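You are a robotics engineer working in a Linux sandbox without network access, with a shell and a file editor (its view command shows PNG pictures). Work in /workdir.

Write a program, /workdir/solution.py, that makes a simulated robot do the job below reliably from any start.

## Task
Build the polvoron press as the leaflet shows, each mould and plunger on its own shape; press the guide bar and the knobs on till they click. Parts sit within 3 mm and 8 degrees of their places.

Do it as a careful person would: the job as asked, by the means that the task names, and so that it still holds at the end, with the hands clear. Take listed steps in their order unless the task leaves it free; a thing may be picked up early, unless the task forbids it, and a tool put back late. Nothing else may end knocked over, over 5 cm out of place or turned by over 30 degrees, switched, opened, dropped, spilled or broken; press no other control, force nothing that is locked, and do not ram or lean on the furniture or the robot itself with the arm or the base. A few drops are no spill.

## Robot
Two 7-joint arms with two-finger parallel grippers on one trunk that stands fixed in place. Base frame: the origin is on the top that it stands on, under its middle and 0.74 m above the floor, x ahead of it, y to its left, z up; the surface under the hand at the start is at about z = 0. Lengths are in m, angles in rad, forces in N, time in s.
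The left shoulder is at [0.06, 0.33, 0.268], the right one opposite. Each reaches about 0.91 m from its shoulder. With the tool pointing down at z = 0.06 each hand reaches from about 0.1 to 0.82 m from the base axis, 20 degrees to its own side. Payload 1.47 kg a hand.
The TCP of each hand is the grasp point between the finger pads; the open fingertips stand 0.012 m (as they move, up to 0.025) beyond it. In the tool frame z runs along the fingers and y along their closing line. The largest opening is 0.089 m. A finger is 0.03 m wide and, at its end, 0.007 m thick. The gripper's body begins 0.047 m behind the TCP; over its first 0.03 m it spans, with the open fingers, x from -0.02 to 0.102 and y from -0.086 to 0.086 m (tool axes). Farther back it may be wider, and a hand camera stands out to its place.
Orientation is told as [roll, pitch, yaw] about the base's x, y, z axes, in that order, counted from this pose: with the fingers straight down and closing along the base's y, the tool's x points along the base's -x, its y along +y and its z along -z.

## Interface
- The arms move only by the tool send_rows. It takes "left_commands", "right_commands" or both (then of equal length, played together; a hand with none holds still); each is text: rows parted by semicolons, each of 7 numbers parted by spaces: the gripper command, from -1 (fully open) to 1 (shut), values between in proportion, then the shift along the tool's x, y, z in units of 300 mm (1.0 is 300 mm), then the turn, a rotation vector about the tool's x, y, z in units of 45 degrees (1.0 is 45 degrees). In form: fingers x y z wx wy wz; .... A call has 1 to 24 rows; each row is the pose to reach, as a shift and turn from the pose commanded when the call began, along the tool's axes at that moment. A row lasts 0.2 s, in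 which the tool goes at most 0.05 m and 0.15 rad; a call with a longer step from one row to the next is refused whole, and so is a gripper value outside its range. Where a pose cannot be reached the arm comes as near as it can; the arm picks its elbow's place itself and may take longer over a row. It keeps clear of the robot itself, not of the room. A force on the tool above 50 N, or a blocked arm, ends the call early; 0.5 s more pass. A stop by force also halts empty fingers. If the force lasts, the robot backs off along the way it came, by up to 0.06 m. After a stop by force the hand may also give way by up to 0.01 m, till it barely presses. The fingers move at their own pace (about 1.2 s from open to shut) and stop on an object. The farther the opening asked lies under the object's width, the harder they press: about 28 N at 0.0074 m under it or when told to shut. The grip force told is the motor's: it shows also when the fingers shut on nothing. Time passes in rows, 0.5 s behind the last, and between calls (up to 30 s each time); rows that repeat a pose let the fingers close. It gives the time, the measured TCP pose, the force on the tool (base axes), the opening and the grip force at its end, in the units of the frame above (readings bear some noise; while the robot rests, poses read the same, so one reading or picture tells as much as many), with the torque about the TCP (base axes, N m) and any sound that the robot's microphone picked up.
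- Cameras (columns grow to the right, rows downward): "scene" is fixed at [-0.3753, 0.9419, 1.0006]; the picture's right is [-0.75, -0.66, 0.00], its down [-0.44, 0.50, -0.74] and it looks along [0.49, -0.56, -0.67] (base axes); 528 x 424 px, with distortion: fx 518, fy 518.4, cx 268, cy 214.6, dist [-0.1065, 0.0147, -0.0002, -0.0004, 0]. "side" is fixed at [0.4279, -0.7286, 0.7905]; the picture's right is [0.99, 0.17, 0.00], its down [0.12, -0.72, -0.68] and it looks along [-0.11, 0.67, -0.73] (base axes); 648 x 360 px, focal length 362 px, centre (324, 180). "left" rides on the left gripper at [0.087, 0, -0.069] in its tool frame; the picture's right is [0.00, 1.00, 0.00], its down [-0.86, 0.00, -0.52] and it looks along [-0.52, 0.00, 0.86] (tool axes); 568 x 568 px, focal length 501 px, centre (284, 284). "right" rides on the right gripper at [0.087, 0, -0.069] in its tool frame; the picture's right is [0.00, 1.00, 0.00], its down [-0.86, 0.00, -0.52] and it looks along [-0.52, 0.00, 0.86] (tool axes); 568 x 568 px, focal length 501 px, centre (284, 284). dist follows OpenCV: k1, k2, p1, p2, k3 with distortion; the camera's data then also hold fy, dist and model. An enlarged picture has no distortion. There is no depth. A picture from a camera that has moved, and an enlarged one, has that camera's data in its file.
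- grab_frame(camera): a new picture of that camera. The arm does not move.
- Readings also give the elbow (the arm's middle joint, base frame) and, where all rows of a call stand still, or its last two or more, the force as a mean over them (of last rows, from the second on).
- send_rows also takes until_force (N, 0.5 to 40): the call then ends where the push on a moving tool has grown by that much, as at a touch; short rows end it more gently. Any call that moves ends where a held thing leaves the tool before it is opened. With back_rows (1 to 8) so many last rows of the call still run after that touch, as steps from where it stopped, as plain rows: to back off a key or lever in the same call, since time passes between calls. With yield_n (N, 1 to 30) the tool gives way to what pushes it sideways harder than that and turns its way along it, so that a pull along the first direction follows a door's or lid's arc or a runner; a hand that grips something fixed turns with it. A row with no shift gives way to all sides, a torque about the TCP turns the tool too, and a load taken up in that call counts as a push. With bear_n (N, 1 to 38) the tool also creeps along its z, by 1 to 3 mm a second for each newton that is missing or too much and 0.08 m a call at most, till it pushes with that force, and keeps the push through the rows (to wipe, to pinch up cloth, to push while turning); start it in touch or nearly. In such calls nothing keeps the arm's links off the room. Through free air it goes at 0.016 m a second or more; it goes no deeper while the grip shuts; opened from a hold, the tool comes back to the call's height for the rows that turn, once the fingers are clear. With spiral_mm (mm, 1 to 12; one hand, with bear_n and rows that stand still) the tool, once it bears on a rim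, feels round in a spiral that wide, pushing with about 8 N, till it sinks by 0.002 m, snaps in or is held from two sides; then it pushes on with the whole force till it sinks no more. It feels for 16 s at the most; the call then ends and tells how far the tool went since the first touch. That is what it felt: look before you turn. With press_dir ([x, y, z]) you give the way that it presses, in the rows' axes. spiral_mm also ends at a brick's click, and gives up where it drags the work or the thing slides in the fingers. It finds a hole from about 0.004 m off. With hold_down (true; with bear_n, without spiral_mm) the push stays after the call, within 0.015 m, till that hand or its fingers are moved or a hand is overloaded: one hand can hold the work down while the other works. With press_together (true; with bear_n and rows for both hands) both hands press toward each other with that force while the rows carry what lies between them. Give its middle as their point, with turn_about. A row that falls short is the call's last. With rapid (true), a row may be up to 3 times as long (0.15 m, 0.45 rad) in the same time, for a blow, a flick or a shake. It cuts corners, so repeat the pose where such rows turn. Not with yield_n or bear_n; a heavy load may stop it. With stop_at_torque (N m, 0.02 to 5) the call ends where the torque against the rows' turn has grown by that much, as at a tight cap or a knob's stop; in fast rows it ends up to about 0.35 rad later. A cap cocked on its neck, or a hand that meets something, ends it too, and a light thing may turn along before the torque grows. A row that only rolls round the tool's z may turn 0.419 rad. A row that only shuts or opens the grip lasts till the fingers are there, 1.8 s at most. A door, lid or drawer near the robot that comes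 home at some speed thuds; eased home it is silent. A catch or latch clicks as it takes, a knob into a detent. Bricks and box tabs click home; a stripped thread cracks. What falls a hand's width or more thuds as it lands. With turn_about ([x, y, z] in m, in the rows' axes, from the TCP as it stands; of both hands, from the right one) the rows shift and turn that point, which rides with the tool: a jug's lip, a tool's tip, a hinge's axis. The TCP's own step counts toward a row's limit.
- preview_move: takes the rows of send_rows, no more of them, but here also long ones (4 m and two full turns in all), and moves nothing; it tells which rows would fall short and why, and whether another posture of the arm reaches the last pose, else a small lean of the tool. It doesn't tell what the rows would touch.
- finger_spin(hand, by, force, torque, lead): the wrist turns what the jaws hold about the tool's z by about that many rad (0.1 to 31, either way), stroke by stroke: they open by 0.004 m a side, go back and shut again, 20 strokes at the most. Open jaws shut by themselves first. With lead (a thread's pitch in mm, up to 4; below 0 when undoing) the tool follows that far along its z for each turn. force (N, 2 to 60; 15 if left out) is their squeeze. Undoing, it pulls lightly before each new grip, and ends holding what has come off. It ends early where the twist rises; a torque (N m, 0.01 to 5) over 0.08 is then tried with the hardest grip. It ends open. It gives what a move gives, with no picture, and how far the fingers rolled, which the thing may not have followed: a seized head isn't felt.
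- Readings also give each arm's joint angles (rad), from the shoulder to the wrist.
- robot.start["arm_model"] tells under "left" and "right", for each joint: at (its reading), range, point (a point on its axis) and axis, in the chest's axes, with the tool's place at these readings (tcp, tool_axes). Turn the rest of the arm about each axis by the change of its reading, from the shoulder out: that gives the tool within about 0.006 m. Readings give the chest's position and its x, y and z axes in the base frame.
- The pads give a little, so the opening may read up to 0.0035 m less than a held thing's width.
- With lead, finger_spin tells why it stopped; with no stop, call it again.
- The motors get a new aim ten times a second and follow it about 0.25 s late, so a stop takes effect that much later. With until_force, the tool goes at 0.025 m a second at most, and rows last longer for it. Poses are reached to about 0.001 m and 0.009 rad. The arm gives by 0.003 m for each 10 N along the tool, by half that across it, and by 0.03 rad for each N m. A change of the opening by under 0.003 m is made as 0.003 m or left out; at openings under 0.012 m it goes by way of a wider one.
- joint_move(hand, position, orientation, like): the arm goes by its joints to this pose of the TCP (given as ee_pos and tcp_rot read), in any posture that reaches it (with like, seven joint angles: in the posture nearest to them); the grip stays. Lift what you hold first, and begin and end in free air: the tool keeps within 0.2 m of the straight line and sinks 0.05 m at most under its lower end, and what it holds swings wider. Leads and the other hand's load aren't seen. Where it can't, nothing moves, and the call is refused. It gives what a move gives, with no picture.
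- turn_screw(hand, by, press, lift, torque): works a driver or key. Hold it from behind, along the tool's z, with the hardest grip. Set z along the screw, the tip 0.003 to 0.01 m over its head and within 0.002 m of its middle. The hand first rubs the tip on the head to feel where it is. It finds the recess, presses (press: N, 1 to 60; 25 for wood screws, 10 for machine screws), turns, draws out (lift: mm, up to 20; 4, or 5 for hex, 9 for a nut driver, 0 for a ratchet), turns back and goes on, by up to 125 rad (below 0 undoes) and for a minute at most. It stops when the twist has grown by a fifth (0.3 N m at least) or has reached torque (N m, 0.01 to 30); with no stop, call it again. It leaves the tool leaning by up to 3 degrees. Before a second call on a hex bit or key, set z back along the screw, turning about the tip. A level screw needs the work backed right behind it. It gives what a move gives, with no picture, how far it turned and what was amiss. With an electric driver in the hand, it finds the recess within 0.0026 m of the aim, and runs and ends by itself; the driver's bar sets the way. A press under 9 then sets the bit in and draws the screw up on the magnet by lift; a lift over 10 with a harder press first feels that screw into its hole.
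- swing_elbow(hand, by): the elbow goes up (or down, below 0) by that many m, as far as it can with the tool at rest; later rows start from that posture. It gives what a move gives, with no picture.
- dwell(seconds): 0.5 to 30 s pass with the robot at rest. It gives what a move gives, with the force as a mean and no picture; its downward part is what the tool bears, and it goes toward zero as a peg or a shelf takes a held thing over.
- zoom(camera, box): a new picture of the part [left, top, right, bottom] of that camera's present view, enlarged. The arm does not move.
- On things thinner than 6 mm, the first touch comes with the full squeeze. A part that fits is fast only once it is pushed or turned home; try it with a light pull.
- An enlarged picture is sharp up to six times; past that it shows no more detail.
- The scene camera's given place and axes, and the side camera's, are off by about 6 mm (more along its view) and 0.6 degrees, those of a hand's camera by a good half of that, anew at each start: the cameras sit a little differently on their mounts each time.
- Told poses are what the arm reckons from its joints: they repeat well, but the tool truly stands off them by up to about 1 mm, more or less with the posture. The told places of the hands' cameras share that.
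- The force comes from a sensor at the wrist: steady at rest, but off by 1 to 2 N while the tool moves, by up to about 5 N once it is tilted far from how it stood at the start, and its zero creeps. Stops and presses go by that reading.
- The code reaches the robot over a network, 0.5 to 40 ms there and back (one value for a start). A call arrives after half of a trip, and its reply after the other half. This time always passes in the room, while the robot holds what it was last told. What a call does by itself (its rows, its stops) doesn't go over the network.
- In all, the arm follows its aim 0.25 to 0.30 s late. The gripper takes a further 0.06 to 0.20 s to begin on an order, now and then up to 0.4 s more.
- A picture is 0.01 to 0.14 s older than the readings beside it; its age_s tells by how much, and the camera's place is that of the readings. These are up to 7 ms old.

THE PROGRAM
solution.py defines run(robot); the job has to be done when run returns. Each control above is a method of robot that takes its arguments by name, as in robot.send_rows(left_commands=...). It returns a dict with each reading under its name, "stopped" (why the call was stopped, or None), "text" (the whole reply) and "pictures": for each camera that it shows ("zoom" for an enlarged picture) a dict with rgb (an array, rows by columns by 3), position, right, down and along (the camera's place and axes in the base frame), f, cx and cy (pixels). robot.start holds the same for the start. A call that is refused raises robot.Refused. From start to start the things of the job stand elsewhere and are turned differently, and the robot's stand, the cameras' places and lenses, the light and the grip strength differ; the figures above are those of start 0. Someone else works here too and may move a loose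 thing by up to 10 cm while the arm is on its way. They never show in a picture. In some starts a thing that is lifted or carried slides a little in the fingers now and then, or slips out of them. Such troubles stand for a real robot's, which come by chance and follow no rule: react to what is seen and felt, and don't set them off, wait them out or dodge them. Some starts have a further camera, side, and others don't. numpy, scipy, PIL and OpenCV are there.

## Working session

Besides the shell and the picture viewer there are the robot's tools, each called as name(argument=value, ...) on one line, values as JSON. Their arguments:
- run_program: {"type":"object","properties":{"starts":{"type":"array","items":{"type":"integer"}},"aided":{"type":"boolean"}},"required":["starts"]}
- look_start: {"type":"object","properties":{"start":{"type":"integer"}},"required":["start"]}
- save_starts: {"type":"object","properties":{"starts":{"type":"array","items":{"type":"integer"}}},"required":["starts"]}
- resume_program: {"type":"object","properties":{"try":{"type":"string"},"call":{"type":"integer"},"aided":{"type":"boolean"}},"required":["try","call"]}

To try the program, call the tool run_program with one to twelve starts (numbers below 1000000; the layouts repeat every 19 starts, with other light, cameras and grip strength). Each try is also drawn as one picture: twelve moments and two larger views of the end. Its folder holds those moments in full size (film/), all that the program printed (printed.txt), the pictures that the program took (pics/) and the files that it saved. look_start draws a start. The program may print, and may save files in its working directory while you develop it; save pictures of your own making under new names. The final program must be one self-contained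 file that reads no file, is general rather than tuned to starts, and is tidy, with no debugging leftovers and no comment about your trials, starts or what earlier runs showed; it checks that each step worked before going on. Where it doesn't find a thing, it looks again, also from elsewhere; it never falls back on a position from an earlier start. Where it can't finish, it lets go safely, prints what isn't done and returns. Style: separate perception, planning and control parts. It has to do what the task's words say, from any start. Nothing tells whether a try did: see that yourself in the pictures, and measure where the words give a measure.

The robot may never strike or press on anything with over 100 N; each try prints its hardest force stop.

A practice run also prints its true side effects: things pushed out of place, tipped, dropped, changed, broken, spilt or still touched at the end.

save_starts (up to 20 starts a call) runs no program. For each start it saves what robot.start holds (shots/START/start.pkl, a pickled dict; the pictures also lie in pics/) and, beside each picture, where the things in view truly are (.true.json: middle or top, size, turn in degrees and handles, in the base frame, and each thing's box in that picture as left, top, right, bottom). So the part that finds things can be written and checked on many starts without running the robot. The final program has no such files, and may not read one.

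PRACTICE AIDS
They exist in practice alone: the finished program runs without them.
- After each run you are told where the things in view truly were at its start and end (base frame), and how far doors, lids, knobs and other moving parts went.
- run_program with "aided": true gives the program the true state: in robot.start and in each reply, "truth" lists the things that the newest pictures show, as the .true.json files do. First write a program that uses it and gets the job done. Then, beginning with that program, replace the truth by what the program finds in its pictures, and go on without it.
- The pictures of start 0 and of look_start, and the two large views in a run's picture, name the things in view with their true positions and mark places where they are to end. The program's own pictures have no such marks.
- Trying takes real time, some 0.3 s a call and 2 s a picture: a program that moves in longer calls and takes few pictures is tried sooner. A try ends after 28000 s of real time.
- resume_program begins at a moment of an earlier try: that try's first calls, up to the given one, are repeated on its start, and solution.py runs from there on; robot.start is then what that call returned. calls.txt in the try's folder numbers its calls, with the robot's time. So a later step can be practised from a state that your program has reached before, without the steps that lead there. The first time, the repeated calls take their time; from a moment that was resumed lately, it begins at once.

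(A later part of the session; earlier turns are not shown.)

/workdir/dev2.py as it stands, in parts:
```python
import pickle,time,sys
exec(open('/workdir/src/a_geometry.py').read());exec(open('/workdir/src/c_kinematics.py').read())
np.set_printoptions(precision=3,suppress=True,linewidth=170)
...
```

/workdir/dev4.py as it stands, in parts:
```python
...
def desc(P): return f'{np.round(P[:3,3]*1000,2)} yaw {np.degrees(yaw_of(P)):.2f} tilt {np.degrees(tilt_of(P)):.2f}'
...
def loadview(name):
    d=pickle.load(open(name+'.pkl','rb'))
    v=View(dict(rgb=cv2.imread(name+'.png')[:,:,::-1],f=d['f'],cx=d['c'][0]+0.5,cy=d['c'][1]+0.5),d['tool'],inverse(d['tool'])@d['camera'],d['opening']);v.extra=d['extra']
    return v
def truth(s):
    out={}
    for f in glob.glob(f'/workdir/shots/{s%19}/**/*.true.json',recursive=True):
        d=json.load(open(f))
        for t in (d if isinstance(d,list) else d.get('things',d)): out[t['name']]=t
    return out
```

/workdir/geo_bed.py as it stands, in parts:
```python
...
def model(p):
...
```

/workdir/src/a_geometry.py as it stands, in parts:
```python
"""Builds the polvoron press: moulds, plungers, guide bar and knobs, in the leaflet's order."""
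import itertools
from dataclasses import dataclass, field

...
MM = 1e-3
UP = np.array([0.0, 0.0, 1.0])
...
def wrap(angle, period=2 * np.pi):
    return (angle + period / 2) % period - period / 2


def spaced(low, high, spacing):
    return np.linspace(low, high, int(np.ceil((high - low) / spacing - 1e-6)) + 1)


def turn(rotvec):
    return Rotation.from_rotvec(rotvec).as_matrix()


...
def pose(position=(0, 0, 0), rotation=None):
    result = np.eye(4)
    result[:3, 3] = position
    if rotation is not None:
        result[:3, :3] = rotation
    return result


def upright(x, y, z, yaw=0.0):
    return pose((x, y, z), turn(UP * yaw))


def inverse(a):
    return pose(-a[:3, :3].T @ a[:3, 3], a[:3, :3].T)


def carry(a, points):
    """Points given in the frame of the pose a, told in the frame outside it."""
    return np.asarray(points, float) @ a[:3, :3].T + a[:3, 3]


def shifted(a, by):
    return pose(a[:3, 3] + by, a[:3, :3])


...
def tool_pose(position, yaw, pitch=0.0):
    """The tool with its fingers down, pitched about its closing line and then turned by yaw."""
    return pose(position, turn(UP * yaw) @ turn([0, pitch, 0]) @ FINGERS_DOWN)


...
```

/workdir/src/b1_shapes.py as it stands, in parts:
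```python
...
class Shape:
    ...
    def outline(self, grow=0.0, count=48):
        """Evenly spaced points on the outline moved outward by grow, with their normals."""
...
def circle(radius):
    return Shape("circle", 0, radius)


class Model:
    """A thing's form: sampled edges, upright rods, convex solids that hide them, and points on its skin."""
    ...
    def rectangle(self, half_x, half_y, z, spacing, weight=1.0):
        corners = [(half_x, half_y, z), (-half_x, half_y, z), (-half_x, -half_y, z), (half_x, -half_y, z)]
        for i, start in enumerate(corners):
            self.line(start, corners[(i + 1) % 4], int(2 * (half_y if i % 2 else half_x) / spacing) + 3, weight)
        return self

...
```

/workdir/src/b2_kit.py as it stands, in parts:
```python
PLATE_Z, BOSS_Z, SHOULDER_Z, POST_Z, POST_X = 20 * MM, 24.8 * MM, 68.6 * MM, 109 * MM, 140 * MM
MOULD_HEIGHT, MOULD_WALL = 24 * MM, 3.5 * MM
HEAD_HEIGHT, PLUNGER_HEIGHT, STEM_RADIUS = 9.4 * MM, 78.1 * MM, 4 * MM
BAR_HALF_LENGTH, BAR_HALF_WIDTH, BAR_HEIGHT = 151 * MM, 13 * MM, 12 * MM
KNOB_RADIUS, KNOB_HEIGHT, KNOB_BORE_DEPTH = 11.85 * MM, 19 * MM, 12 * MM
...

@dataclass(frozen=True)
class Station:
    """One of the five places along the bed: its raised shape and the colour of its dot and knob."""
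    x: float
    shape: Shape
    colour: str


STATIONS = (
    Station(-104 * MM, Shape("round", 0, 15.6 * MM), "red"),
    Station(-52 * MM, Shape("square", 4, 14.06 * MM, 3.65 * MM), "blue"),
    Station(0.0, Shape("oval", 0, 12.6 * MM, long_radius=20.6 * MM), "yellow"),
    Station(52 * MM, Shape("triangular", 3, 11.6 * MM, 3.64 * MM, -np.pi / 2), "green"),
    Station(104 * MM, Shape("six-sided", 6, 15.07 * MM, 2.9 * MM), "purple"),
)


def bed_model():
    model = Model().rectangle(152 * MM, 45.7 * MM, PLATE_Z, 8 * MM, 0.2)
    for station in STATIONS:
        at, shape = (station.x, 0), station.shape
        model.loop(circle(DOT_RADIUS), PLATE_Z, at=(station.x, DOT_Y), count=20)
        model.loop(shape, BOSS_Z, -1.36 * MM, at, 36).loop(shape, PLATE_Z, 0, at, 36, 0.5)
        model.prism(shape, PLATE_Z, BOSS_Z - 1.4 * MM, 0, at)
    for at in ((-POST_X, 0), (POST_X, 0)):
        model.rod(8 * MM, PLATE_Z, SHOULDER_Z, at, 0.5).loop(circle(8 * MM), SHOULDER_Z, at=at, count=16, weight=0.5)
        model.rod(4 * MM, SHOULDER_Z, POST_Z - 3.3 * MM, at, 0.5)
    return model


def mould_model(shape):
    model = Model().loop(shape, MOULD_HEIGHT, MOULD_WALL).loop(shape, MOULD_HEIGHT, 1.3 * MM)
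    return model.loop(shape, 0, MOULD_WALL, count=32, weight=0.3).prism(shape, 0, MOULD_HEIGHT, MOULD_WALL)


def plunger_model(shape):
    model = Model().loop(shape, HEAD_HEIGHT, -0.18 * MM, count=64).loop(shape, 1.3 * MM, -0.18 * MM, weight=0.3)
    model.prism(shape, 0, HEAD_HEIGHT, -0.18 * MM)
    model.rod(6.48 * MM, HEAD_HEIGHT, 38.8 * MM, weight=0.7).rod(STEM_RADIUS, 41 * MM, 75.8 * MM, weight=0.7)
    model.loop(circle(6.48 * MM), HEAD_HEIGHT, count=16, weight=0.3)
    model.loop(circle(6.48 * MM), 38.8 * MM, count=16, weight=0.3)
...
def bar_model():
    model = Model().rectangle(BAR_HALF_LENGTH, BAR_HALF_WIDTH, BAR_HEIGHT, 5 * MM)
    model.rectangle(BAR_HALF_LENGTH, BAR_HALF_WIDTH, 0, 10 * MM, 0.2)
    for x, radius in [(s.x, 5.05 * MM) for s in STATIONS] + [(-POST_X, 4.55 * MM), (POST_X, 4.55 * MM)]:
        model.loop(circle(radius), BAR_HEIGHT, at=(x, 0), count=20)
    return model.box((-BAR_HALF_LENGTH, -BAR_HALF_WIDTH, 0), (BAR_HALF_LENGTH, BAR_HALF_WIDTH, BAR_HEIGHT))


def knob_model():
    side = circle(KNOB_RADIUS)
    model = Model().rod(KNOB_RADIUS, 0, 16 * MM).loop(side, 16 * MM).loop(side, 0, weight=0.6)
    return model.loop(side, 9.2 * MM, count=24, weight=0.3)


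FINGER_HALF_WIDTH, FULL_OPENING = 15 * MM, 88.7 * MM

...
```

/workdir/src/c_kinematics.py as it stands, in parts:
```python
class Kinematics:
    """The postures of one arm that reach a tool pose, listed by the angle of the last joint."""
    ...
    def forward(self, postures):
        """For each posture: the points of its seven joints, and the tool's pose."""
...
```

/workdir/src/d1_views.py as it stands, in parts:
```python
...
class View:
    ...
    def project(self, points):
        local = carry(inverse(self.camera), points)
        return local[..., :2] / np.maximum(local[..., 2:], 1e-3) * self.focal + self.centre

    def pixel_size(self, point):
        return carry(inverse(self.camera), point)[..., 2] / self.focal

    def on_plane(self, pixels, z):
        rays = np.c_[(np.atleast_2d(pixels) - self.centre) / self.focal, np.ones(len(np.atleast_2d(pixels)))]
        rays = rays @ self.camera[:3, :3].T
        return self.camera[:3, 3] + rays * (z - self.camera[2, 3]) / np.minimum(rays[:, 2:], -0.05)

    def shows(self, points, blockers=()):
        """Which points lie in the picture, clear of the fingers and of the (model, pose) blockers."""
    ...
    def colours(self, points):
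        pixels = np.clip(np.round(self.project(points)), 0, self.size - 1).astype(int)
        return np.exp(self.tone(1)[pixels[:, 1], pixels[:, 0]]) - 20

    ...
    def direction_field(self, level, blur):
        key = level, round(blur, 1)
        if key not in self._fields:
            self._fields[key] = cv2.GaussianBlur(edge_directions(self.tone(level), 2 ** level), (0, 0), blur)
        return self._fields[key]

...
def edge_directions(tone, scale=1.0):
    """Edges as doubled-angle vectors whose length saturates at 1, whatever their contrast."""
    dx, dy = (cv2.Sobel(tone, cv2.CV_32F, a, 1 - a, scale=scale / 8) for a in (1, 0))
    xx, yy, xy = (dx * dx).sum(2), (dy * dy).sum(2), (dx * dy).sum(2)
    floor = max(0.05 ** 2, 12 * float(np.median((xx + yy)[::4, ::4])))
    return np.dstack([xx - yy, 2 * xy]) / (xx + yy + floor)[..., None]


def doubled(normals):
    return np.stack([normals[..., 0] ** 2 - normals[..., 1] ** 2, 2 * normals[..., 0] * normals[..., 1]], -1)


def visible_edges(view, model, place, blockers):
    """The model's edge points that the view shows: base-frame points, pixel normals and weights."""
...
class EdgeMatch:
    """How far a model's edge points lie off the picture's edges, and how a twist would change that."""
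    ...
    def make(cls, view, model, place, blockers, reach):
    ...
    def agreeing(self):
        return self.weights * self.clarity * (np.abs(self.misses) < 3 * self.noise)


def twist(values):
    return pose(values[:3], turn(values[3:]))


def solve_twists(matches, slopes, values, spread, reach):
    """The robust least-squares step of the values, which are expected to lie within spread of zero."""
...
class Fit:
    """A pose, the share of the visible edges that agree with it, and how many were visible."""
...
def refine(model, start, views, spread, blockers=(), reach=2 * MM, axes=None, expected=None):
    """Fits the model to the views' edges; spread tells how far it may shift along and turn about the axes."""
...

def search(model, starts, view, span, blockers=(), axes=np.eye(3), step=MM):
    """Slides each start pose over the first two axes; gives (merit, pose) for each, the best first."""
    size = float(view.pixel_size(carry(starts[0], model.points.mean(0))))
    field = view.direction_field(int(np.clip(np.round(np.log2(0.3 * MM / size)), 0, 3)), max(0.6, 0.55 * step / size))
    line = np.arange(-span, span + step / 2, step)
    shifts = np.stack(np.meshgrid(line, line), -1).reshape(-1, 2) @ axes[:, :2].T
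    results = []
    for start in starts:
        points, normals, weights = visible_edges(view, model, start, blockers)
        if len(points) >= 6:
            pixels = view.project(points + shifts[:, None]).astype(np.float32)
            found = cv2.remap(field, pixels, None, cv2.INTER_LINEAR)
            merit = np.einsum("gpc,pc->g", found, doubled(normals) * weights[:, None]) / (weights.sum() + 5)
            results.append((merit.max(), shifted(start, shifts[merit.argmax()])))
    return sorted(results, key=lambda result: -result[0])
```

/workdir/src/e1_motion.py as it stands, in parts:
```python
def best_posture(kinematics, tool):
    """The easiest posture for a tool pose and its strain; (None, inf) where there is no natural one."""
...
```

View /workdir/view/a.png

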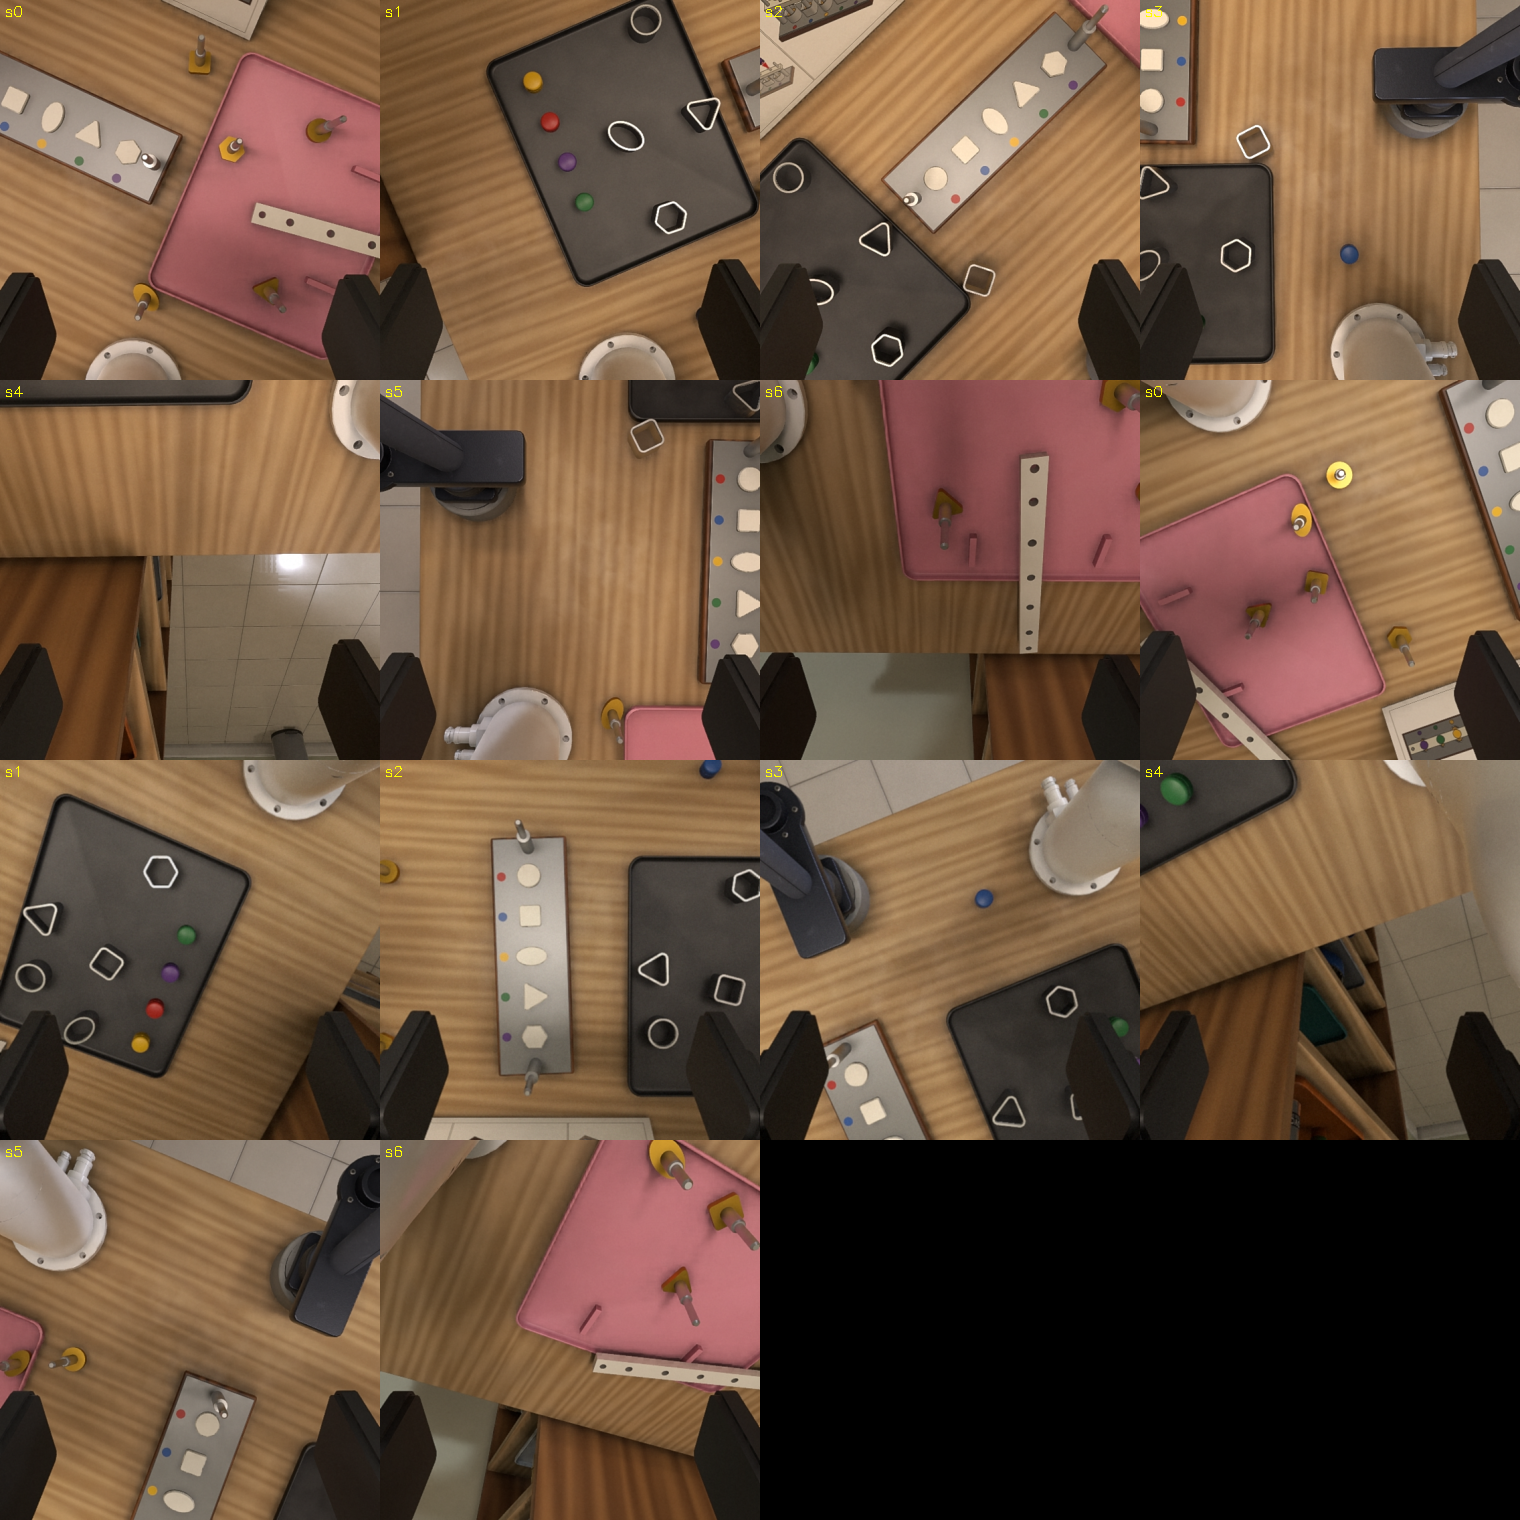

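```bash
cd /workdir; cat > src/d2_finding.py <<'E'
TABLE_AREA = np.array([[-0.05, -0.8], [0.62, 0.8]])


class TopView:
    """A view redrawn as from straight above on a level plane, in which outlines are sought."""

    def __init__(self, view, z, area=TABLE_AREA, size=MM):
        corners = view.on_plane(view.size * np.array([[0, 0], [0, 1], [1, 0], [1, 1]]), z)[:, :2]
        low, high = np.maximum(corners.min(0), area[0]), np.minimum(corners.max(0), area[1])
        self.z, self.size, self.origin = z, size, low
        x, y = np.meshgrid(*(np.arange(a, max(b, a + 8 * size), size) for a, b in zip(low, high)))
        points = np.dstack([x, y, np.full(x.shape, z)])
        level = int(np.clip(np.round(np.log2(0.6 * size / view.pixel_size(points.mean((0, 1))))), 0, 3))
        tone = cv2.remap(view.tone(level), view.project(points).astype(np.float32), None, cv2.INTER_LINEAR,
                         borderMode=cv2.BORDER_REPLICATE)
        coarse = points[::4, ::4]
        shown = view.shows(coarse.reshape(-1, 3)).reshape(coarse.shape[:2])
        shown = np.kron(shown, np.ones((4, 4), np.float32))[:x.shape[0], :x.shape[1], None]
        self.field = cv2.GaussianBlur(edge_directions(tone) * shown, (0, 0), 0.7)

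    def matches(self, shape, grows, count, least):
        """The places (merit, x, y, yaw) where the shape's outline, grown by each of grows, stands out most."""
        points, normals = (np.vstack(v) for v in zip(*(shape.outline(grow, 96) for grow in grows)))
        half = int(np.linalg.norm(points, axis=1).max() / self.size) + 2
        yaws = np.arange(0, shape.period - 0.01, np.radians(7.5)) if shape.period else [0.0]
        merits = []
        for yaw in yaws:
            rotation = turn(UP * yaw)[:2, :2]
            columns, rows = np.round(points @ rotation.T / self.size).astype(int).T + half
            kernel = np.zeros((2 * half + 1, 2 * half + 1, 2), np.float32)
            np.add.at(kernel, (rows, columns), doubled(normals @ rotation.T) / len(points))
            merits.append(sum(cv2.filter2D(self.field[..., c], -1, kernel[..., c], borderType=cv2.BORDER_CONSTANT)
                              for c in (0, 1)))
        merit, best = np.max(merits, 0), np.argmax(merits, 0)
        rows, columns = np.nonzero((merit >= cv2.dilate(merit, np.ones((half, half)))) & (merit > least))
        found = [(merit[r, c], *(self.origin + np.array([c, r]) * self.size), yaws[best[r, c]])
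                 for r, c in zip(rows, columns)]
        return sorted(found, reverse=True)[:count]


def edge_merit(view, model, place):
    """A quick measure of how well the picture's edges run along the model's."""
    points, normals, weights = visible_edges(view, model, place, ())
    if len(points) < 6:
        return 0.0
    size = float(np.median(view.pixel_size(points)))
    field = view.direction_field(int(np.clip(np.round(np.log2(0.5 * MM / size)), 0, 3)), max(0.7, 0.8 * MM / size))
    found = cv2.remap(field, view.project(points)[None].astype(np.float32), None, cv2.INTER_LINEAR)[0]
    return float((found * doubled(normals)).sum(1) @ weights / (weights.sum() + 0.25 * model.weights.sum()))


def along_rows(circles, spots, z):
    """Upright poses that bring two neighbouring spots, given in a thing's frame, onto two circles."""
    places = []
    for (_, *a, _), (_, *b, _) in itertools.permutations(circles, 2):
        gap = np.subtract(b, a)
        for first, second in zip(spots, spots[1:]):
            if abs(np.linalg.norm(gap) / (second[0] - first[0]) - 1) < 0.08:
                yaw = np.arctan2(gap[1], gap[0])
                places.append(upright(*np.add(a, b) / 2, z, yaw) @ upright(*-np.add(first, second) / 2, 0))
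    return places
E
cat > t7.py <<'E'
exec(open('/workdir/dev4.py').read())
import collections
def tpos(t):
    c=np.array(t['centre'])
    if 'triang' in t['name']:
        a=np.radians(t['yaw']);c=c+0.004*np.array([np.sin(a),-np.cos(a),0])
    return c
res=collections.defaultdict(list)
for d in sorted(glob.glob('runs/008_*')):
    T=pickle.load(open(d+'/truth.pkl','rb'))
    for i in range(7):
        v=loadview(f'{d}/s{i}');t0=time.time()
        tops={'mould':TopView(v,0.027),'plunger':TopView(v,0.012),'knob':TopView(v,0.018)}
        for st in STATIONS:
            for kind,grows,sh in(('mould',(MOULD_WALL,1.0*MM),st.shape),('plunger',(-0.18*MM,),st.shape),('knob',(0,),circle(KNOB_RADIUS))):
                name=(st.colour if kind=='knob' else st.shape.name)+' '+kind
                if name not in T: continue
                c=tpos(T[name]);ring=c+0.022*np.array([[1,0,0],[0,1,0],[-1,0,0],[0,-1,0]]);ring[:,2]=0.015
                m=tops[kind].matches(sh,grows,12,0.1)
                k=[j for j,x in enumerate(m) if np.hypot(x[1]-c[0],x[2]-c[1])<0.012]
                if v.shows(ring).all():
                    res[name].append((k[0] if k else 99,m[k[0]][0] if k else 0,d[-2:]+f'/{i}'))
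    print(d,time.time()-t0)
for n,r in res.items(): print(n,' '.join(f'{k}:{m:.2f}'+(f'({w})' if k>4 else '') for k,m,w in r))
E
python3 t7.py
```

```text
runs/008_start21 3.4124064445495605
runs/008_start25 3.147634506225586
runs/008_start27 3.163489818572998
runs/008_start29 3.484956979751587
runs/008_start31 3.1213860511779785
runs/008_start34 3.1632847785949707
runs/008_start37 3.54653000831604
round plunger 0:0.69 1:0.68 0:0.69 1:0.68 0:0.68 0:0.64 0:0.90 1:0.62 0:0.72 0:0.68 1:0.66 0:0.66
square plunger 2:0.60 0:0.67 0:0.69 0:0.65 0:0.66 0:0.67 0:0.73 1:0.69 0:0.64 0:0.64
oval plunger 1:0.63 1:0.58 0:0.78 0:0.72 1:0.60 0:0.73 0:0.66 0:0.64 0:0.80 1:0.66 1:0.82 1:0.76 0:0.68 0:0.65
triangular plunger 1:0.65 0:0.67 0:0.57 1:0.54 0:0.69 0:0.59 0:0.63 0:0.59 0:0.67 0:0.63 0:0.83 1:0.46 1:0.69
six-sided plunger 0:0.75 1:0.67 1:0.66 0:0.61 2:0.60 0:0.76 0:0.69 1:0.60 3:0.45
round mould 0:0.94 0:0.93 0:0.93 0:0.94 0:0.95 0:0.91 0:0.91 0:0.91 0:0.89 0:0.90 0:0.92 0:0.93 0:0.90 0:0.92 0:0.92
red knob 1:0.89 2:0.87 1:0.83 1:0.79 1:0.81 1:0.91 1:0.82
oval mould 0:0.94 0:0.93 0:0.92 0:0.91 0:0.91 0:0.91 0:0.87 0:0.93 0:0.92 0:0.91
yellow knob 0:0.90 0:0.93 0:0.89 0:0.90 0:0.92 0:0.88
triangular mould 0:0.92 0:0.92 0:0.92 0:0.90 0:0.88 0:0.85 0:0.85 0:0.89 0:0.89 0:0.90 0:0.90 0:0.88 0:0.90 0:0.93 0:0.90
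green knob 2:0.78 4:0.77 3:0.80 2:0.72 2:0.65 0:0.60 1:0.71 3:0.68 0:0.76 2:0.78 1:0.72 4:0.63 1:0.71
six-sided mould 0:0.90 0:0.91 0:0.90 0:0.93 0:0.90 0:0.92 0:0.91 0:0.91 0:0.91 0:0.90 0:0.92 0:0.92 0:0.90 0:0.90
purple knob 3:0.77 3:0.79 2:0.82 3:0.70 3:0.61 1:0.60 2:0.68 3:0.77 3:0.63
square mould 0:0.90 0:0.87 0:0.87 0:0.92 0:0.92 0:0.90 0:0.89 0:0.89 0:0.90 0:0.91 0:0.88 0:0.87 0:0.91 0:0.90 0:0.90 0:0.80 0:0.87
blue knob 0:0.86 1:0.88 0:0.87 0:0.81 0:0.82 0:0.85 0:0.89 2:0.70 0:0.80
```

```bash
cd /workdir; python3 - <<'E'
p='src/d1_views.py';s=open(p).read()
i=s.index('def search(')
s=s[:i]+'''def search(model, starts, view, span, blockers=(), axes=np.eye(3)):
    """Slides each start pose over the first two axes; gives the poses where edges agree most, the best first."""
    size, step = float(view.pixel_size(carry(starts[0], model.points.mean(0)))), max(0.8 * MM, span / 20)
    field = view.direction_field(int(np.clip(np.round(np.log2(0.3 * MM / size)), 0, 3)), max(0.6, 0.55 * step / size))
    line = spaced(-span, span, step)
    shifts = np.stack(np.meshgrid(line, line), -1).reshape(-1, 2) @ axes[:, :2].T
    results = []
    for start in starts:
        points, normals, weights = visible_edges(view, model, start, blockers)
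        if len(points) >= 6:
            found = cv2.remap(field, view.project(points + shifts[:, None]).astype(np.float32), None, cv2.INTER_LINEAR)
            merit = np.einsum("gpc,pc->g", found, doubled(normals) * weights[:, None]) / (weights.sum() + 5)
            peaks = np.flatnonzero(merit >= ndimage.maximum_filter(merit.reshape(len(line), -1), 3).ravel())
            results += [(merit[i], shifted(start, shifts[i])) for i in peaks[np.argsort(-merit[peaks])[:3]]]
    return [place for _, place in sorted(results, key=lambda result: -result[0])]


def best_fit(model, starts, view, span, spread, blockers=(), axes=np.eye(3), tries=6):
    """Refines the likeliest poses around the starts and keeps the one that agrees best with the view."""
    best = Fit(starts[0], 0.0, 0.0)
    for start in search(model, starts, view, span, blockers, axes)[:tries]:
        best = max(best, refine(model, start, [view], spread, blockers, axes=axes), key=lambda fit: fit.score)
        if best.score > 0.93:
            break
    return best
'''
open(p,'w').write(s)
E
cat > t8.py <<'E'
exec(open('/workdir/dev4.py').read())
import collections
exec(open('t7.py').read().split('res=')[0].split('collections')[1])
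out=[]
SP=[4*MM,4*MM,4*MM,1e-3,1e-3,0.15]
for d in sorted(glob.glob('runs/008_*')):
    T=pickle.load(open(d+'/truth.pkl','rb'))
    for i in range(7):
        v=loadview(f'{d}/s{i}')
        for kind,z,grows,mk in(('mould',0.024,(MOULD_WALL,1.0*MM),mould_model),('plunger',0.0094,(-0.18*MM,),plunger_model),('knob',0.016,(0,),lambda s:knob_model())):
            top=TopView(v,z+0.003)
            for sh in ([s.shape for s in STATIONS] if kind!='knob' else [circle(KNOB_RADIUS)]):
                M=mk(sh)
                for m,x,y,yaw in top.matches(sh,grows,6 if kind!='knob' else 10,0.35):
                    f=best_fit(M,[upright(x,y,0.003,yaw)],v,0.002,SP,tries=2)
                    near=min(T.values(),key=lambda t:np.hypot(*(tpos(t)-f.pose[:3,3])[:2]));dd=np.hypot(*(tpos(near)-f.pose[:3,3])[:2])
                    out.append((kind,sh.name,m,f.score,f.support,near['name'] if dd<0.015 else '-',d[-2:]+f'/{i}',f.pose,v.colours(f.pose[None,:3,3]+[0,0,0.017])[0]))
pickle.dump(out,open('t8.pkl','wb'))
for kind in('mould','plunger','knob'):
    tr=[o for o in out if o[0]==kind and o[5].endswith(kind) and (kind=='knob' or o[5].startswith(o[1]))]
    fa=[o for o in out if o[0]==kind and not(o[5].endswith(kind) and (kind=='knob' or o[5].startswith(o[1])))]
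    print(kind,len(tr),len(fa));print(' true',np.percentile([o[3] for o in tr],[0,5,10,25,50]).round(2))
    print(' low',[(o[5],round(o[3],2),round(o[4]),o[6]) for o in sorted(tr,key=lambda o:o[3])[:5]])
    print(' false',[(o[1],o[5],round(o[3],2),round(o[4]),o[6]) for o in sorted(fa,key=lambda o:-o[3])[:14]])
    print(' n>0.45',sum(o[3]>0.45 for o in fa))
import colorsys
for c in('red','yellow','green','blue','purple'):
    h=np.array([colorsys.rgb_to_hsv(*o[8]) for o in out if o[0]=='knob' and o[5]==c+' knob']);h[:,0]=(h[:,0]*360+30)%360-30
    print(c,h.min(0),h.max(0))
E
time python3 t8.py
```

```text
mould 83 766
 true [0.48 0.51 0.53 0.71 0.9 ]
 low [('six-sided mould', np.float64(0.48), 74, '31/2'), ('round mould', np.float64(0.5), 101, '31/1'), ('square mould', np.float64(0.5), 99, '31/2'), ('six-sided mould', np.float64(0.5), 101, '31/3'), ('round mould', np.float64(0.51), 101, '31/2')]
 false [('round', 'six-sided mould', np.float64(0.83), 61, '29/5'), ('round', 'six-sided mould', np.float64(0.79), 101, '34/1'), ('round', 'six-sided mould', np.float64(0.76), 57, '34/3'), ('round', 'six-sided mould', np.float64(0.76), 101, '34/2'), ('six-sided', 'triangular mould', np.float64(0.75), 101, '34/1'), ('six-sided', 'round mould', np.float64(0.74), 101, '34/1'), ('triangular', 'six-sided mould', np.float64(0.74), 81, '27/3'), ('round', 'six-sided mould', np.float64(0.73), 101, '21/1'), ('round', 'six-sided mould', np.float64(0.73), 101, '21/3'), ('six-sided', 'round mould', np.float64(0.72), 101, '34/2'), ('square', '-', np.float64(0.72), 101, '37/6'), ('round', 'six-sided mould', np.float64(0.72), 101, '27/2'), ('six-sided', 'square mould', np.float64(0.71), 101, '34/1'), ('oval', '-', np.float64(0.71), 101, '27/6')]
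 n>0.45 494
plunger 68 1252
 true [0.67 0.84 0.87 0.9  0.92]
 low [('triangular plunger', np.float64(0.67), 114, '27/0'), ('triangular plunger', np.float64(0.69), 52, '25/6'), ('triangular plunger', np.float64(0.72), 39, '27/6'), ('round plunger', np.float64(0.83), 43, '25/5'), ('oval plunger', np.float64(0.85), 121, '25/5')]
 false [('round', 'six-sided plunger', np.float64(0.9), 120, '21/0'), ('six-sided', 'round plunger', np.float64(0.88), 129, '31/0'), ('round', 'six-sided plunger', np.float64(0.88), 118, '31/0'), ('six-sided', 'round plunger', np.float64(0.88), 117, '27/0'), ('six-sided', 'round plunger', np.float64(0.87), 117, '29/6'), ('round', 'six-sided plunger', np.float64(0.87), 117, '37/2'), ('round', 'six-sided plunger', np.float64(0.86), 117, '37/0'), ('six-sided', 'six-sided mould', np.float64(0.85), 73, '31/2'), ('six-sided', 'round plunger', np.float64(0.85), 120, '37/0'), ('six-sided', 'round plunger', np.float64(0.85), 117, '34/0'), ('round', 'six-sided plunger', np.float64(0.85), 73, '27/6'), ('round', 'six-sided plunger', np.float64(0.84), 118, '29/0'), ('round', 'six-sided plunger', np.float64(0.84), 117, '27/0'), ('round', 'six-sided plunger', np.float64(0.84), 118, '25/0')]
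 n>0.45 789
knob 53 291
 true [0.39 0.68 0.77 0.81 0.87]
 low [('blue knob', np.float64(0.39), 71, '31/2'), ('blue knob', np.float64(0.49), 82, '29/2'), ('green knob', np.float64(0.64), 56, '34/2'), ('purple knob', np.float64(0.71), 81, '25/1'), ('purple knob', np.float64(0.72), 82, '31/1')]
 false [('circle', '-', np.float64(0.78), 82, '34/3'), ('circle', 'oval plunger', np.float64(0.77), 81, '34/0'), ('circle', 'triangular plunger', np.float64(0.76), 82, '37/5'), ('circle', '-', np.float64(0.74), 82, '29/5'), ('circle', 'square mould', np.float64(0.73), 82, '34/1'), ('circle', 'oval plunger', np.float64(0.73), 82, '27/0'), ('circle', 'oval plunger', np.float64(0.73), 82, '29/0'), ('circle', '-', np.float64(0.72), 82, '27/5'), ('circle', '-', np.float64(0.72), 82, '27/3'), ('circle', 'round mould', np.float64(0.72), 82, '29/2'), ('circle', '-', np.float64(0.72), 82, '27/5'), ('circle', 'oval plunger', np.float64(0.71), 82, '27/0'), ('circle', 'oval plunger', np.float64(0.71), 58, '34/6'), ('circle', 'oval plunger', np.float64(0.71), 82, '25/0')]
 n>0.45 230
red [  4.668   0.642 121.824] [  5.457   0.76  161.916]
yellow [ 37.579   0.796 148.02 ] [ 42.263   0.851 186.622]
green [93.657  0.3   52.321] [117.961   0.421 132.091]
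blue [218.106   0.301  85.549] [228.15    0.599 160.601]
purple [285.867   0.281  81.402] [311.297   0.427 132.252]
real	3m25.374s
user	3m21.888s
sys	0m2.920s
```

```bash
cd /workdir; python3 - <<'E'
p='src/b2_kit.py';s=open(p).read()
i=s.index('FINGER_HALF_WIDTH, FULL_OPENING')
hand=s[i:]
s=s[:i]+'''@dataclass(frozen=True)
class Kind:
    """What the parts of one kind share. Heights count from a part's underside."""
    name: str
    outline_z: float        # where the outline that shows best from above lies
    outline_grows: tuple    # how far that outline stands out from the part's shape
    height: float
    fingertip_z: float      # how far down the fingertips reach when they grip it
    entry: float            # how far above its seat it first meets what takes it
    clicks: bool = False


MOULD = Kind("mould", MOULD_HEIGHT, (MOULD_WALL, 1.0 * MM), MOULD_HEIGHT, 8 * MM, BOSS_Z - PLATE_Z)
PLUNGER = Kind("plunger", HEAD_HEIGHT, (-0.18 * MM,), PLUNGER_HEIGHT, 24 * MM, PLATE_Z + MOULD_HEIGHT - BOSS_Z)
BAR = Kind("bar", BAR_HEIGHT, (0.0,), BAR_HEIGHT, -1 * MM, POST_Z - SHOULDER_Z, True)
KNOB = Kind("knob", 16 * MM, (0.0,), KNOB_HEIGHT, 3.5 * MM, KNOB_BORE_DEPTH, True)


@dataclass(eq=False)
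class Part:
    """A part, its seat in the bed's frame, and where it was last seen (None while it is missing)."""
    name: str
    kind: Kind
    model: Model
    shape: Shape
    seat: np.ndarray
    colour: str = ""
    pose: np.ndarray = None
    fitted: bool = False

    @property
    def period(self):
        return np.pi if self.kind is BAR else self.shape.period


def kit():
    """All parts in the leaflet's order. The oval comes first, while the fingers have room beside it."""
    stations = [STATIONS[i] for i in (2, 1, 3, 0, 4)]
    moulds = [Part(f"{s.shape.name} mould", MOULD, mould_model(s.shape), s.shape, upright(s.x, 0, PLATE_Z))
              for s in stations]
    plungers = [Part(f"{s.shape.name} plunger", PLUNGER, plunger_model(s.shape), s.shape, upright(s.x, 0, BOSS_Z))
                for s in stations]
    bar = Part("guide bar", BAR, bar_model(), circle(5.05 * MM), upright(0, 0, SHOULDER_Z))
    knobs = [Part(f"{s.colour} knob", KNOB, knob_model(), circle(KNOB_RADIUS),
                  upright(s.x, 0, BOSS_Z + PLUNGER_HEIGHT - KNOB_BORE_DEPTH), s.colour) for s in stations]
    return [*moulds, *plungers, bar, *knobs]
'''
s=s.replace('''    model = Model().rectangle(152 * MM, 45.7 * MM, PLATE_Z, 8 * MM, 0.2)
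''','''    model = Model().rectangle(152 * MM, 45.7 * MM, PLATE_Z, 8 * MM, 0.2)
    model.box((-157 * MM, -50 * MM, 0), (157 * MM, 50 * MM, PLATE_Z - 0.5 * MM), 20 * MM)
''')
open(p,'w').write(s)
open('src/b3_hand.py','w').write('''FULL_OPENING, PAD_HALF_WIDTH = 88.7 * MM, 15 * MM
CAMERA_TILT = np.arcsin(0.517)
CAMERA_MOUNT = pose((87 * MM, 0, -69.4 * MM), turn([0, -CAMERA_TILT, 0]) @ turn(UP * np.pi / 2))


def fingertip_reach(opening):
    """How far the fingertips stand beyond the TCP; they swing forward as they close."""
    sideways = 35 * MM - (FULL_OPENING - opening) / 2
    return np.sqrt((54.7 * MM) ** 2 - sideways ** 2) - 30 * MM


def hand_boxes(opening):
    """The fingers (the first six) and the rest of the hand as boxes (low corner, high corner) in the tool's frame."""
    gap, tip = opening / 2 / MM, fingertip_reach(opening) / MM
    finger = np.array([[(-15, gap, tip - 40), (15, gap + 7, tip)],
                       [(-9, gap, tip - 45), (9, gap + 13, tip - 9)],
                       [(-14, gap, tip - 56), (14, gap + 26, tip - 42)]])
    links = 53 + 0.84 * gap
    body = [[(-14, -links, -85), (14, links, tip - 54)],
            [(-24, -54, -90), (32, 54, -47)],
            [(-58, -54, -150), (40, 54, -82)],
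            [(-42, -42, -260), (42, 42, -150)],
            [(74, -14, -100), (112, 14, -64)],
            [(40, -7, -128), (90, 7, -86)]]
    return np.vstack([finger, np.sort(finger * [1, -1, 1], axis=1), body]) * MM


@functools.lru_cache(maxsize=64)
def finger_model(opening):
    """The two fingers as solids in the tool's frame."""
    model = Model()
    for low, high in hand_boxes(opening)[:6]:
        model.box(low, high)
    return model
''')
p='src/a_geometry.py';s=open(p).read()
s=s.replace("import itertools\nfrom dataclasses import dataclass, field","import colorsys\nimport functools\nimport itertools\nfrom dataclasses import dataclass")
open(p,'w').write(s)
E
cat > t6.py <<'E'
exec(open('/workdir/dev4.py').read())
st=pickle.load(open('shots/0/start.pkl','rb'))
K=Kinematics(st['arm_model']['left'],np.array(st['chest position']))
print(K.points)
def hd(tool,pts,opening=0.0887):
    b=hand_boxes(opening);l=carry(inverse(tool),pts)[:,None]
    return np.linalg.norm(np.maximum(np.maximum(b[:,0]-l,l-b[:,1]),0),axis=2).min(1)
v=loadview('runs/008_start31/s4')
for T in (v.tool,tool_pose([0.179,0.36,0.281],np.radians(112.5),-0.2),tool_pose([0.076,0.189,0.035],np.radians(-83+180),-0.35),tool_pose([0.076,0.189,0.2],np.radians(-83+180),-0.35),tool_pose([0.076,0.189,0.2],np.radians(-83+180),0),tool_pose([0.076,0.189,0.035],np.radians(-83+180),0),tool_pose([0.083,0.217,0.035],np.radians(-78+180),-0.35),tool_pose([0.083,0.217,0.2],np.radians(-78+180),-0.35)):
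    q,c=best_posture(K,T)
    if q is None: print('none');continue
    J=K.forward(q)[0][0]
    print(q,round(c,2),hd(T,K.shoulder*[1,1,0]+np.outer(np.linspace(0,0.268,5),UP))*1000,hd(T,np.linspace(J[1],J[3],4))*1000)
E
python3 t6.py
```

```text
[[ 0.06   0.33   0.268]
 [ 0.06   0.33   0.268]
 [-0.013  0.239  0.536]
 [ 0.026  0.267  0.557]
 [ 0.305  0.479  0.569]
 [ 0.305  0.479  0.569]
 [ 0.365  0.527  0.472]]
[-0.076 -1.478  0.09   2.76  -0.07   1.769 -2.1  ] 0.01 [277.806 213.92  152.727  99.333  71.425] [ 71.483 134.54  222.965 314.632]
[-0.058 -1.283  0.089  2.705 -0.105  1.788 -1.233] 0.02 [276.935 213.326 152.611  98.968  65.666] [ 65.684 122.885 212.616 304.442]
[ 1.385 -0.445  0.091  3.08   0.057  0.856 -0.033] 2.77 [134.183 132.608 115.651 132.31  156.591] [156.544 228.618 294.885 375.82 ]
[ 1.294 -0.896  0.134  2.782  0.074  1.601 -0.1  ] 0.2 [233.979 182.376 144.062 131.244 119.193] [119.217 185.582 270.567 356.633]
[ 0.567 -1.624  0.519  2.915  0.537  1.82  -0.767] 1.2 [230.891 180.59  144.543 116.691  85.157] [ 85.173 142.299 223.259 314.57 ]
none
[ 1.044 -0.636  0.49   3.159  0.364  0.958 -0.233] 4.47 [110.253 110.196  89.069 107.334 133.562] [133.508 214.666 288.563 373.574]
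[ 1.224 -1.028  0.115  2.836  0.066  1.68  -0.1  ] 0.32 [221.126 165.564 122.084 106.656  93.622] [ 93.653 166.718 256.914 348.523]
```

```bash
cd /workdir; cat >> src/d2_finding.py <<'E'


HUES = {"red": 5, "yellow": 40, "green": 115, "blue": 222, "purple": 290}


def colour_at(view, place, radius):
    """The name of the colour that the view shows on a level disc, or None where it is grey or hidden."""
    rings = np.vstack([circle(share * radius).outline(0, 12)[0] for share in (0.35, 0.7)])
    points = carry(place, np.c_[rings, np.zeros(len(rings))])
    points = points[view.shows(points)]
    if len(points) < 8:
        return None
    hue, saturation, _ = colorsys.rgb_to_hsv(*np.maximum(np.median(view.colours(points), 0), 1))
    return min(HUES, key=lambda name: abs(wrap(360 * hue - HUES[name], 360))) if saturation > 0.15 else None


def likeliest(view, model, places, spread, count=3):
    """The best fit among the few places whose edges agree most with the view."""
    places = sorted(places, key=lambda place: -edge_merit(view, model, place))[:count]
    fits = [refine(model, place, [view], spread, reach=3 * MM, axes=place[:3, :3]) for place in places]
    return max(fits, key=lambda fit: edge_merit(view, model, fit.pose), default=None)


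def find_bed(view, model):
    """The bed's pose, found by its row of coloured dots; None if the view does not show it."""
    places = []
    for _, x, y, _ in TopView(view, PLATE_Z).matches(circle(DOT_RADIUS), (0,), 25, 0.3):
        places.append((x, y, colour_at(view, upright(x, y, PLATE_Z), DOT_RADIUS)))
    guesses = []
    for a, b in itertools.combinations(STATIONS, 2):
        for (*p, first), (*q, second) in itertools.permutations(places, 2):
            if (first, second) == (a.colour, b.colour):
                guesses += spanning((a.x, DOT_Y), (b.x, DOT_Y), p, q, 0.0)
    fit = likeliest(view, model, guesses, [5 * MM, 5 * MM, 3 * MM, 1e-3, 1e-3, 0.05])
    if fit and sum(colour_at(view, fit.pose @ upright(s.x, DOT_Y, PLATE_Z), DOT_RADIUS) == s.colour
                   for s in STATIONS) >= 3 and edge_merit(view, model, fit.pose) > 0.25:
        return fit.pose
    return None


def find_bar(view, model):
    """The guide bar's pose, found by its row of holes; None if the view does not show it."""
    holes = [found[1:3] for found in TopView(view, 22 * MM).matches(circle(5 * MM), (0,), 14, 0.45)]
    guesses = [guess for p, q in itertools.combinations(holes, 2) for a, b in zip(STATIONS, STATIONS[1:])
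               for guess in spanning((a.x, 0), (b.x, 0), p, q, 22 * MM - BAR_HEIGHT)]
    fit = likeliest(view, model, guesses, [6 * MM, 6 * MM, 10 * MM, 0.03, 0.08, 0.05], 4)
    return fit.pose if fit and edge_merit(view, model, fit.pose) > 0.35 else None


def calibrate(model, bed, views):
    """Fits the camera's mount and the bed's place together; gives both, and the share of edges that agree."""
    loose = [5 * MM, 5 * MM, 4 * MM, 0.005, 0.005, 0.02]
    places = [best_fit(model, [bed], view, 14 * MM, loose, tries=2).pose for view in views]
    spread = np.array([10 * MM, 10 * MM, 0.1 * MM, 1e-3, 1e-3, 0.03, *[3 * MM] * 3, *[0.006] * 3])
    values, first_bed, first_mount = np.zeros(12), bed, inverse(views[0].tool) @ views[0].camera
    for reach, tolerance in np.array([(1, 30), (2, 3), (1.2, 1.2), (0.7, 0.7), (0.5, 0.5)]) * MM:
        matches, slopes = [], []
        for view, place in zip(views, places):
            match = EdgeMatch.make(view, model, place, (), reach)
            if match:
                moves = carry(bed @ inverse(place), match.points) - match.points
                match.misses = match.misses + (match.gradients * moves).sum(1)
                matches.append(match)
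                slopes.append(np.c_[match.slopes(bed), -match.slopes(view.camera)])
        values = values + solve_twists(matches, slopes, values, spread, tolerance)
        bed, mount = first_bed @ twist(values[:6]), first_mount @ twist(values[6:])
        places = [bed] * len(views)
        for view in views:
            view.camera = view.tool @ mount
    return mount, bed, sum(m.agreeing().sum() for m in matches) / max(sum(m.weights.sum() for m in matches), 1)
E
python3 - <<'E'
p='/workdir/src/d2_finding.py';s=open(p).read()
i=s.index('def along_rows');j=s.index('HUES =')
s=s[:i]+'''def spanning(a, b, p, q, z):
    """The upright pose that brings a thing's spots a and b (along its x) onto p and q, if they are as far apart."""
    gap = np.subtract(q, p)
    if abs(np.linalg.norm(gap) / (b[0] - a[0]) - 1) > 0.08:
        return []
    return [upright(*np.add(p, q) / 2, z, np.arctan2(gap[1], gap[0])) @ upright(*-np.add(a, b) / 2, 0)]


'''+s[j:]
open(p,'w').write(s)
E
cat > t9.py <<'E'
exec(open('/workdir/dev4.py').read())
BM,RM=bed_model(),bar_model()
for d in sorted(glob.glob('runs/008_*')):
    T=pickle.load(open(d+'/truth.pkl','rb'));b=T['press bed'];print(d,b['centre'],b['yaw'],{k:T['guide bar'][k] for k in('centre','yaw','tilt')} if 'guide bar' in T else None)
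    for i in range(7):
        v=loadview(f'{d}/s{i}');t0=time.time()
        B=find_bed(v,BM);R=find_bar(v,RM)
        if B is not None: print('  ',i,'bed',desc(B),round(edge_merit(v,BM,B),2))
        if R is not None: print('  ',i,'   bar',desc(R),round(edge_merit(v,RM,R),2),round(time.time()-t0,1))
E
python3 t9.py
```

```text
runs/008_start21 [0.342, -0.103, 0.055] -92.0 None
   0 bed [ 336.61 -105.34    7.07] yaw -92.17 tilt 0.02 0.54
   0    bar [ 342.22 -533.93   21.2 ] yaw -82.85 tilt 2.14 0.56 0.5
   2 bed [ 340.22 -100.08    2.31] yaw -91.15 tilt 0.01 0.54
   2    bar [303.95 -98.44  14.93] yaw -91.20 tilt 0.59 0.36 0.5
   3 bed [343.5  -96.66   2.42] yaw -91.22 tilt 0.00 0.48
   5 bed [ 341.53 -110.34    7.5 ] yaw -91.99 tilt 0.00 0.54
   5    bar [ 307.14 -108.57   12.83] yaw 88.92 tilt 2.77 0.37 0.3
   6    bar [ 348.9  -529.02   21.76] yaw 97.83 tilt 0.86 0.47 0.5
runs/008_start25 [0.361, -0.009, 0.055] -88.0 None
   0    bar [ 405.79 -440.1    16.9 ] yaw 5.08 tilt 1.11 0.62 0.5
   2 bed [359.5   -6.09   5.08] yaw -88.10 tilt 0.01 0.55
   2    bar [322.93  -7.22  16.95] yaw 91.94 tilt 0.70 0.38 0.4
   3 bed [361.14  -6.26   5.29] yaw -87.92 tilt 0.01 0.39
   5 bed [360.34  -6.9    0.23] yaw -87.44 tilt 0.00 0.39
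   6    bar [ 404.57 -441.96   15.  ] yaw 5.13 tilt 0.82 0.58 0.4
runs/008_start27 [0.319, -0.144, 0.055] -5.0 None
   0 bed [ 322.65 -145.52   -0.05] yaw -5.40 tilt 0.01 0.55
   0    bar [ 318.57 -181.89   10.96] yaw 174.48 tilt 0.22 0.37 0.5
   2 bed [ 319.39 -143.49    5.67] yaw -4.86 tilt 0.01 0.52
   5 bed [ 320.96 -145.31    0.22] yaw -5.49 tilt 0.01 0.51
   6    bar [ 385.61 -523.84   16.04] yaw -11.34 tilt 1.04 0.59 0.5
runs/008_start29 [0.328, -0.226, 0.055] 176.0 None
   0 bed [ 326.04 -224.8    -2.73] yaw 175.74 tilt 0.00 0.49
   2 bed [ 329.77 -221.81    3.69] yaw 176.21 tilt 0.00 0.47
   5 bed [ 325.74 -227.68   -2.67] yaw 175.50 tilt 0.00 0.42
   6    bar [ 399.83 -649.49   10.02] yaw -25.27 tilt 1.24 0.54 0.5
runs/008_start31 [0.329, -0.047, 0.055] 2.0 None
   0 bed [323.26 -47.41   4.14] yaw 2.09 tilt 0.01 0.5
   0    bar [ 551.62 -488.87   11.18] yaw -165.61 tilt 3.41 0.46 0.4
   2 bed [326.95 -49.01  -5.85] yaw 1.97 tilt 0.01 0.47
   5 bed [325.56 -50.4    3.81] yaw 2.18 tilt 0.01 0.52
   6    bar [ 451.09 -510.19   15.43] yaw -164.11 tilt 1.13 0.58 0.4
runs/008_start34 [0.285, -0.105, 0.055] 74.0 None
   0 bed [ 284.92 -103.21    2.4 ] yaw 74.07 tilt 0.01 0.54
   0    bar [ 318.09 -114.95   15.11] yaw 73.62 tilt 2.19 0.38 0.4
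   2 bed [ 290.9  -105.63   -3.06] yaw 73.87 tilt 0.01 0.56
   2    bar [ 325.44 -114.84    8.79] yaw -106.21 tilt 0.56 0.35 0.4
   3 bed [ 287.87 -108.68   -1.26] yaw 73.95 tilt 0.01 0.48
   5 bed [ 284.5  -101.68    2.93] yaw 74.05 tilt 0.00 0.57
   6    bar [ 331.13 -538.16   15.5 ] yaw -3.07 tilt 3.46 0.61 0.4
runs/008_start37 [0.316, -0.052, 0.055] -80.0 None
   0 bed [314.71 -54.15   0.8 ] yaw -79.03 tilt 0.01 0.45
   0    bar [ 352.01 -490.83   17.88] yaw -163.10 tilt 2.85 0.51 0.4
   2 bed [315.72 -52.13  -1.04] yaw -79.66 tilt 0.01 0.42
   5 bed [317.21 -51.35   3.19] yaw -78.93 tilt 0.01 0.48
   6    bar [ 347.25 -489.23   17.6 ] yaw 16.51 tilt 3.17 0.56 0.4
```

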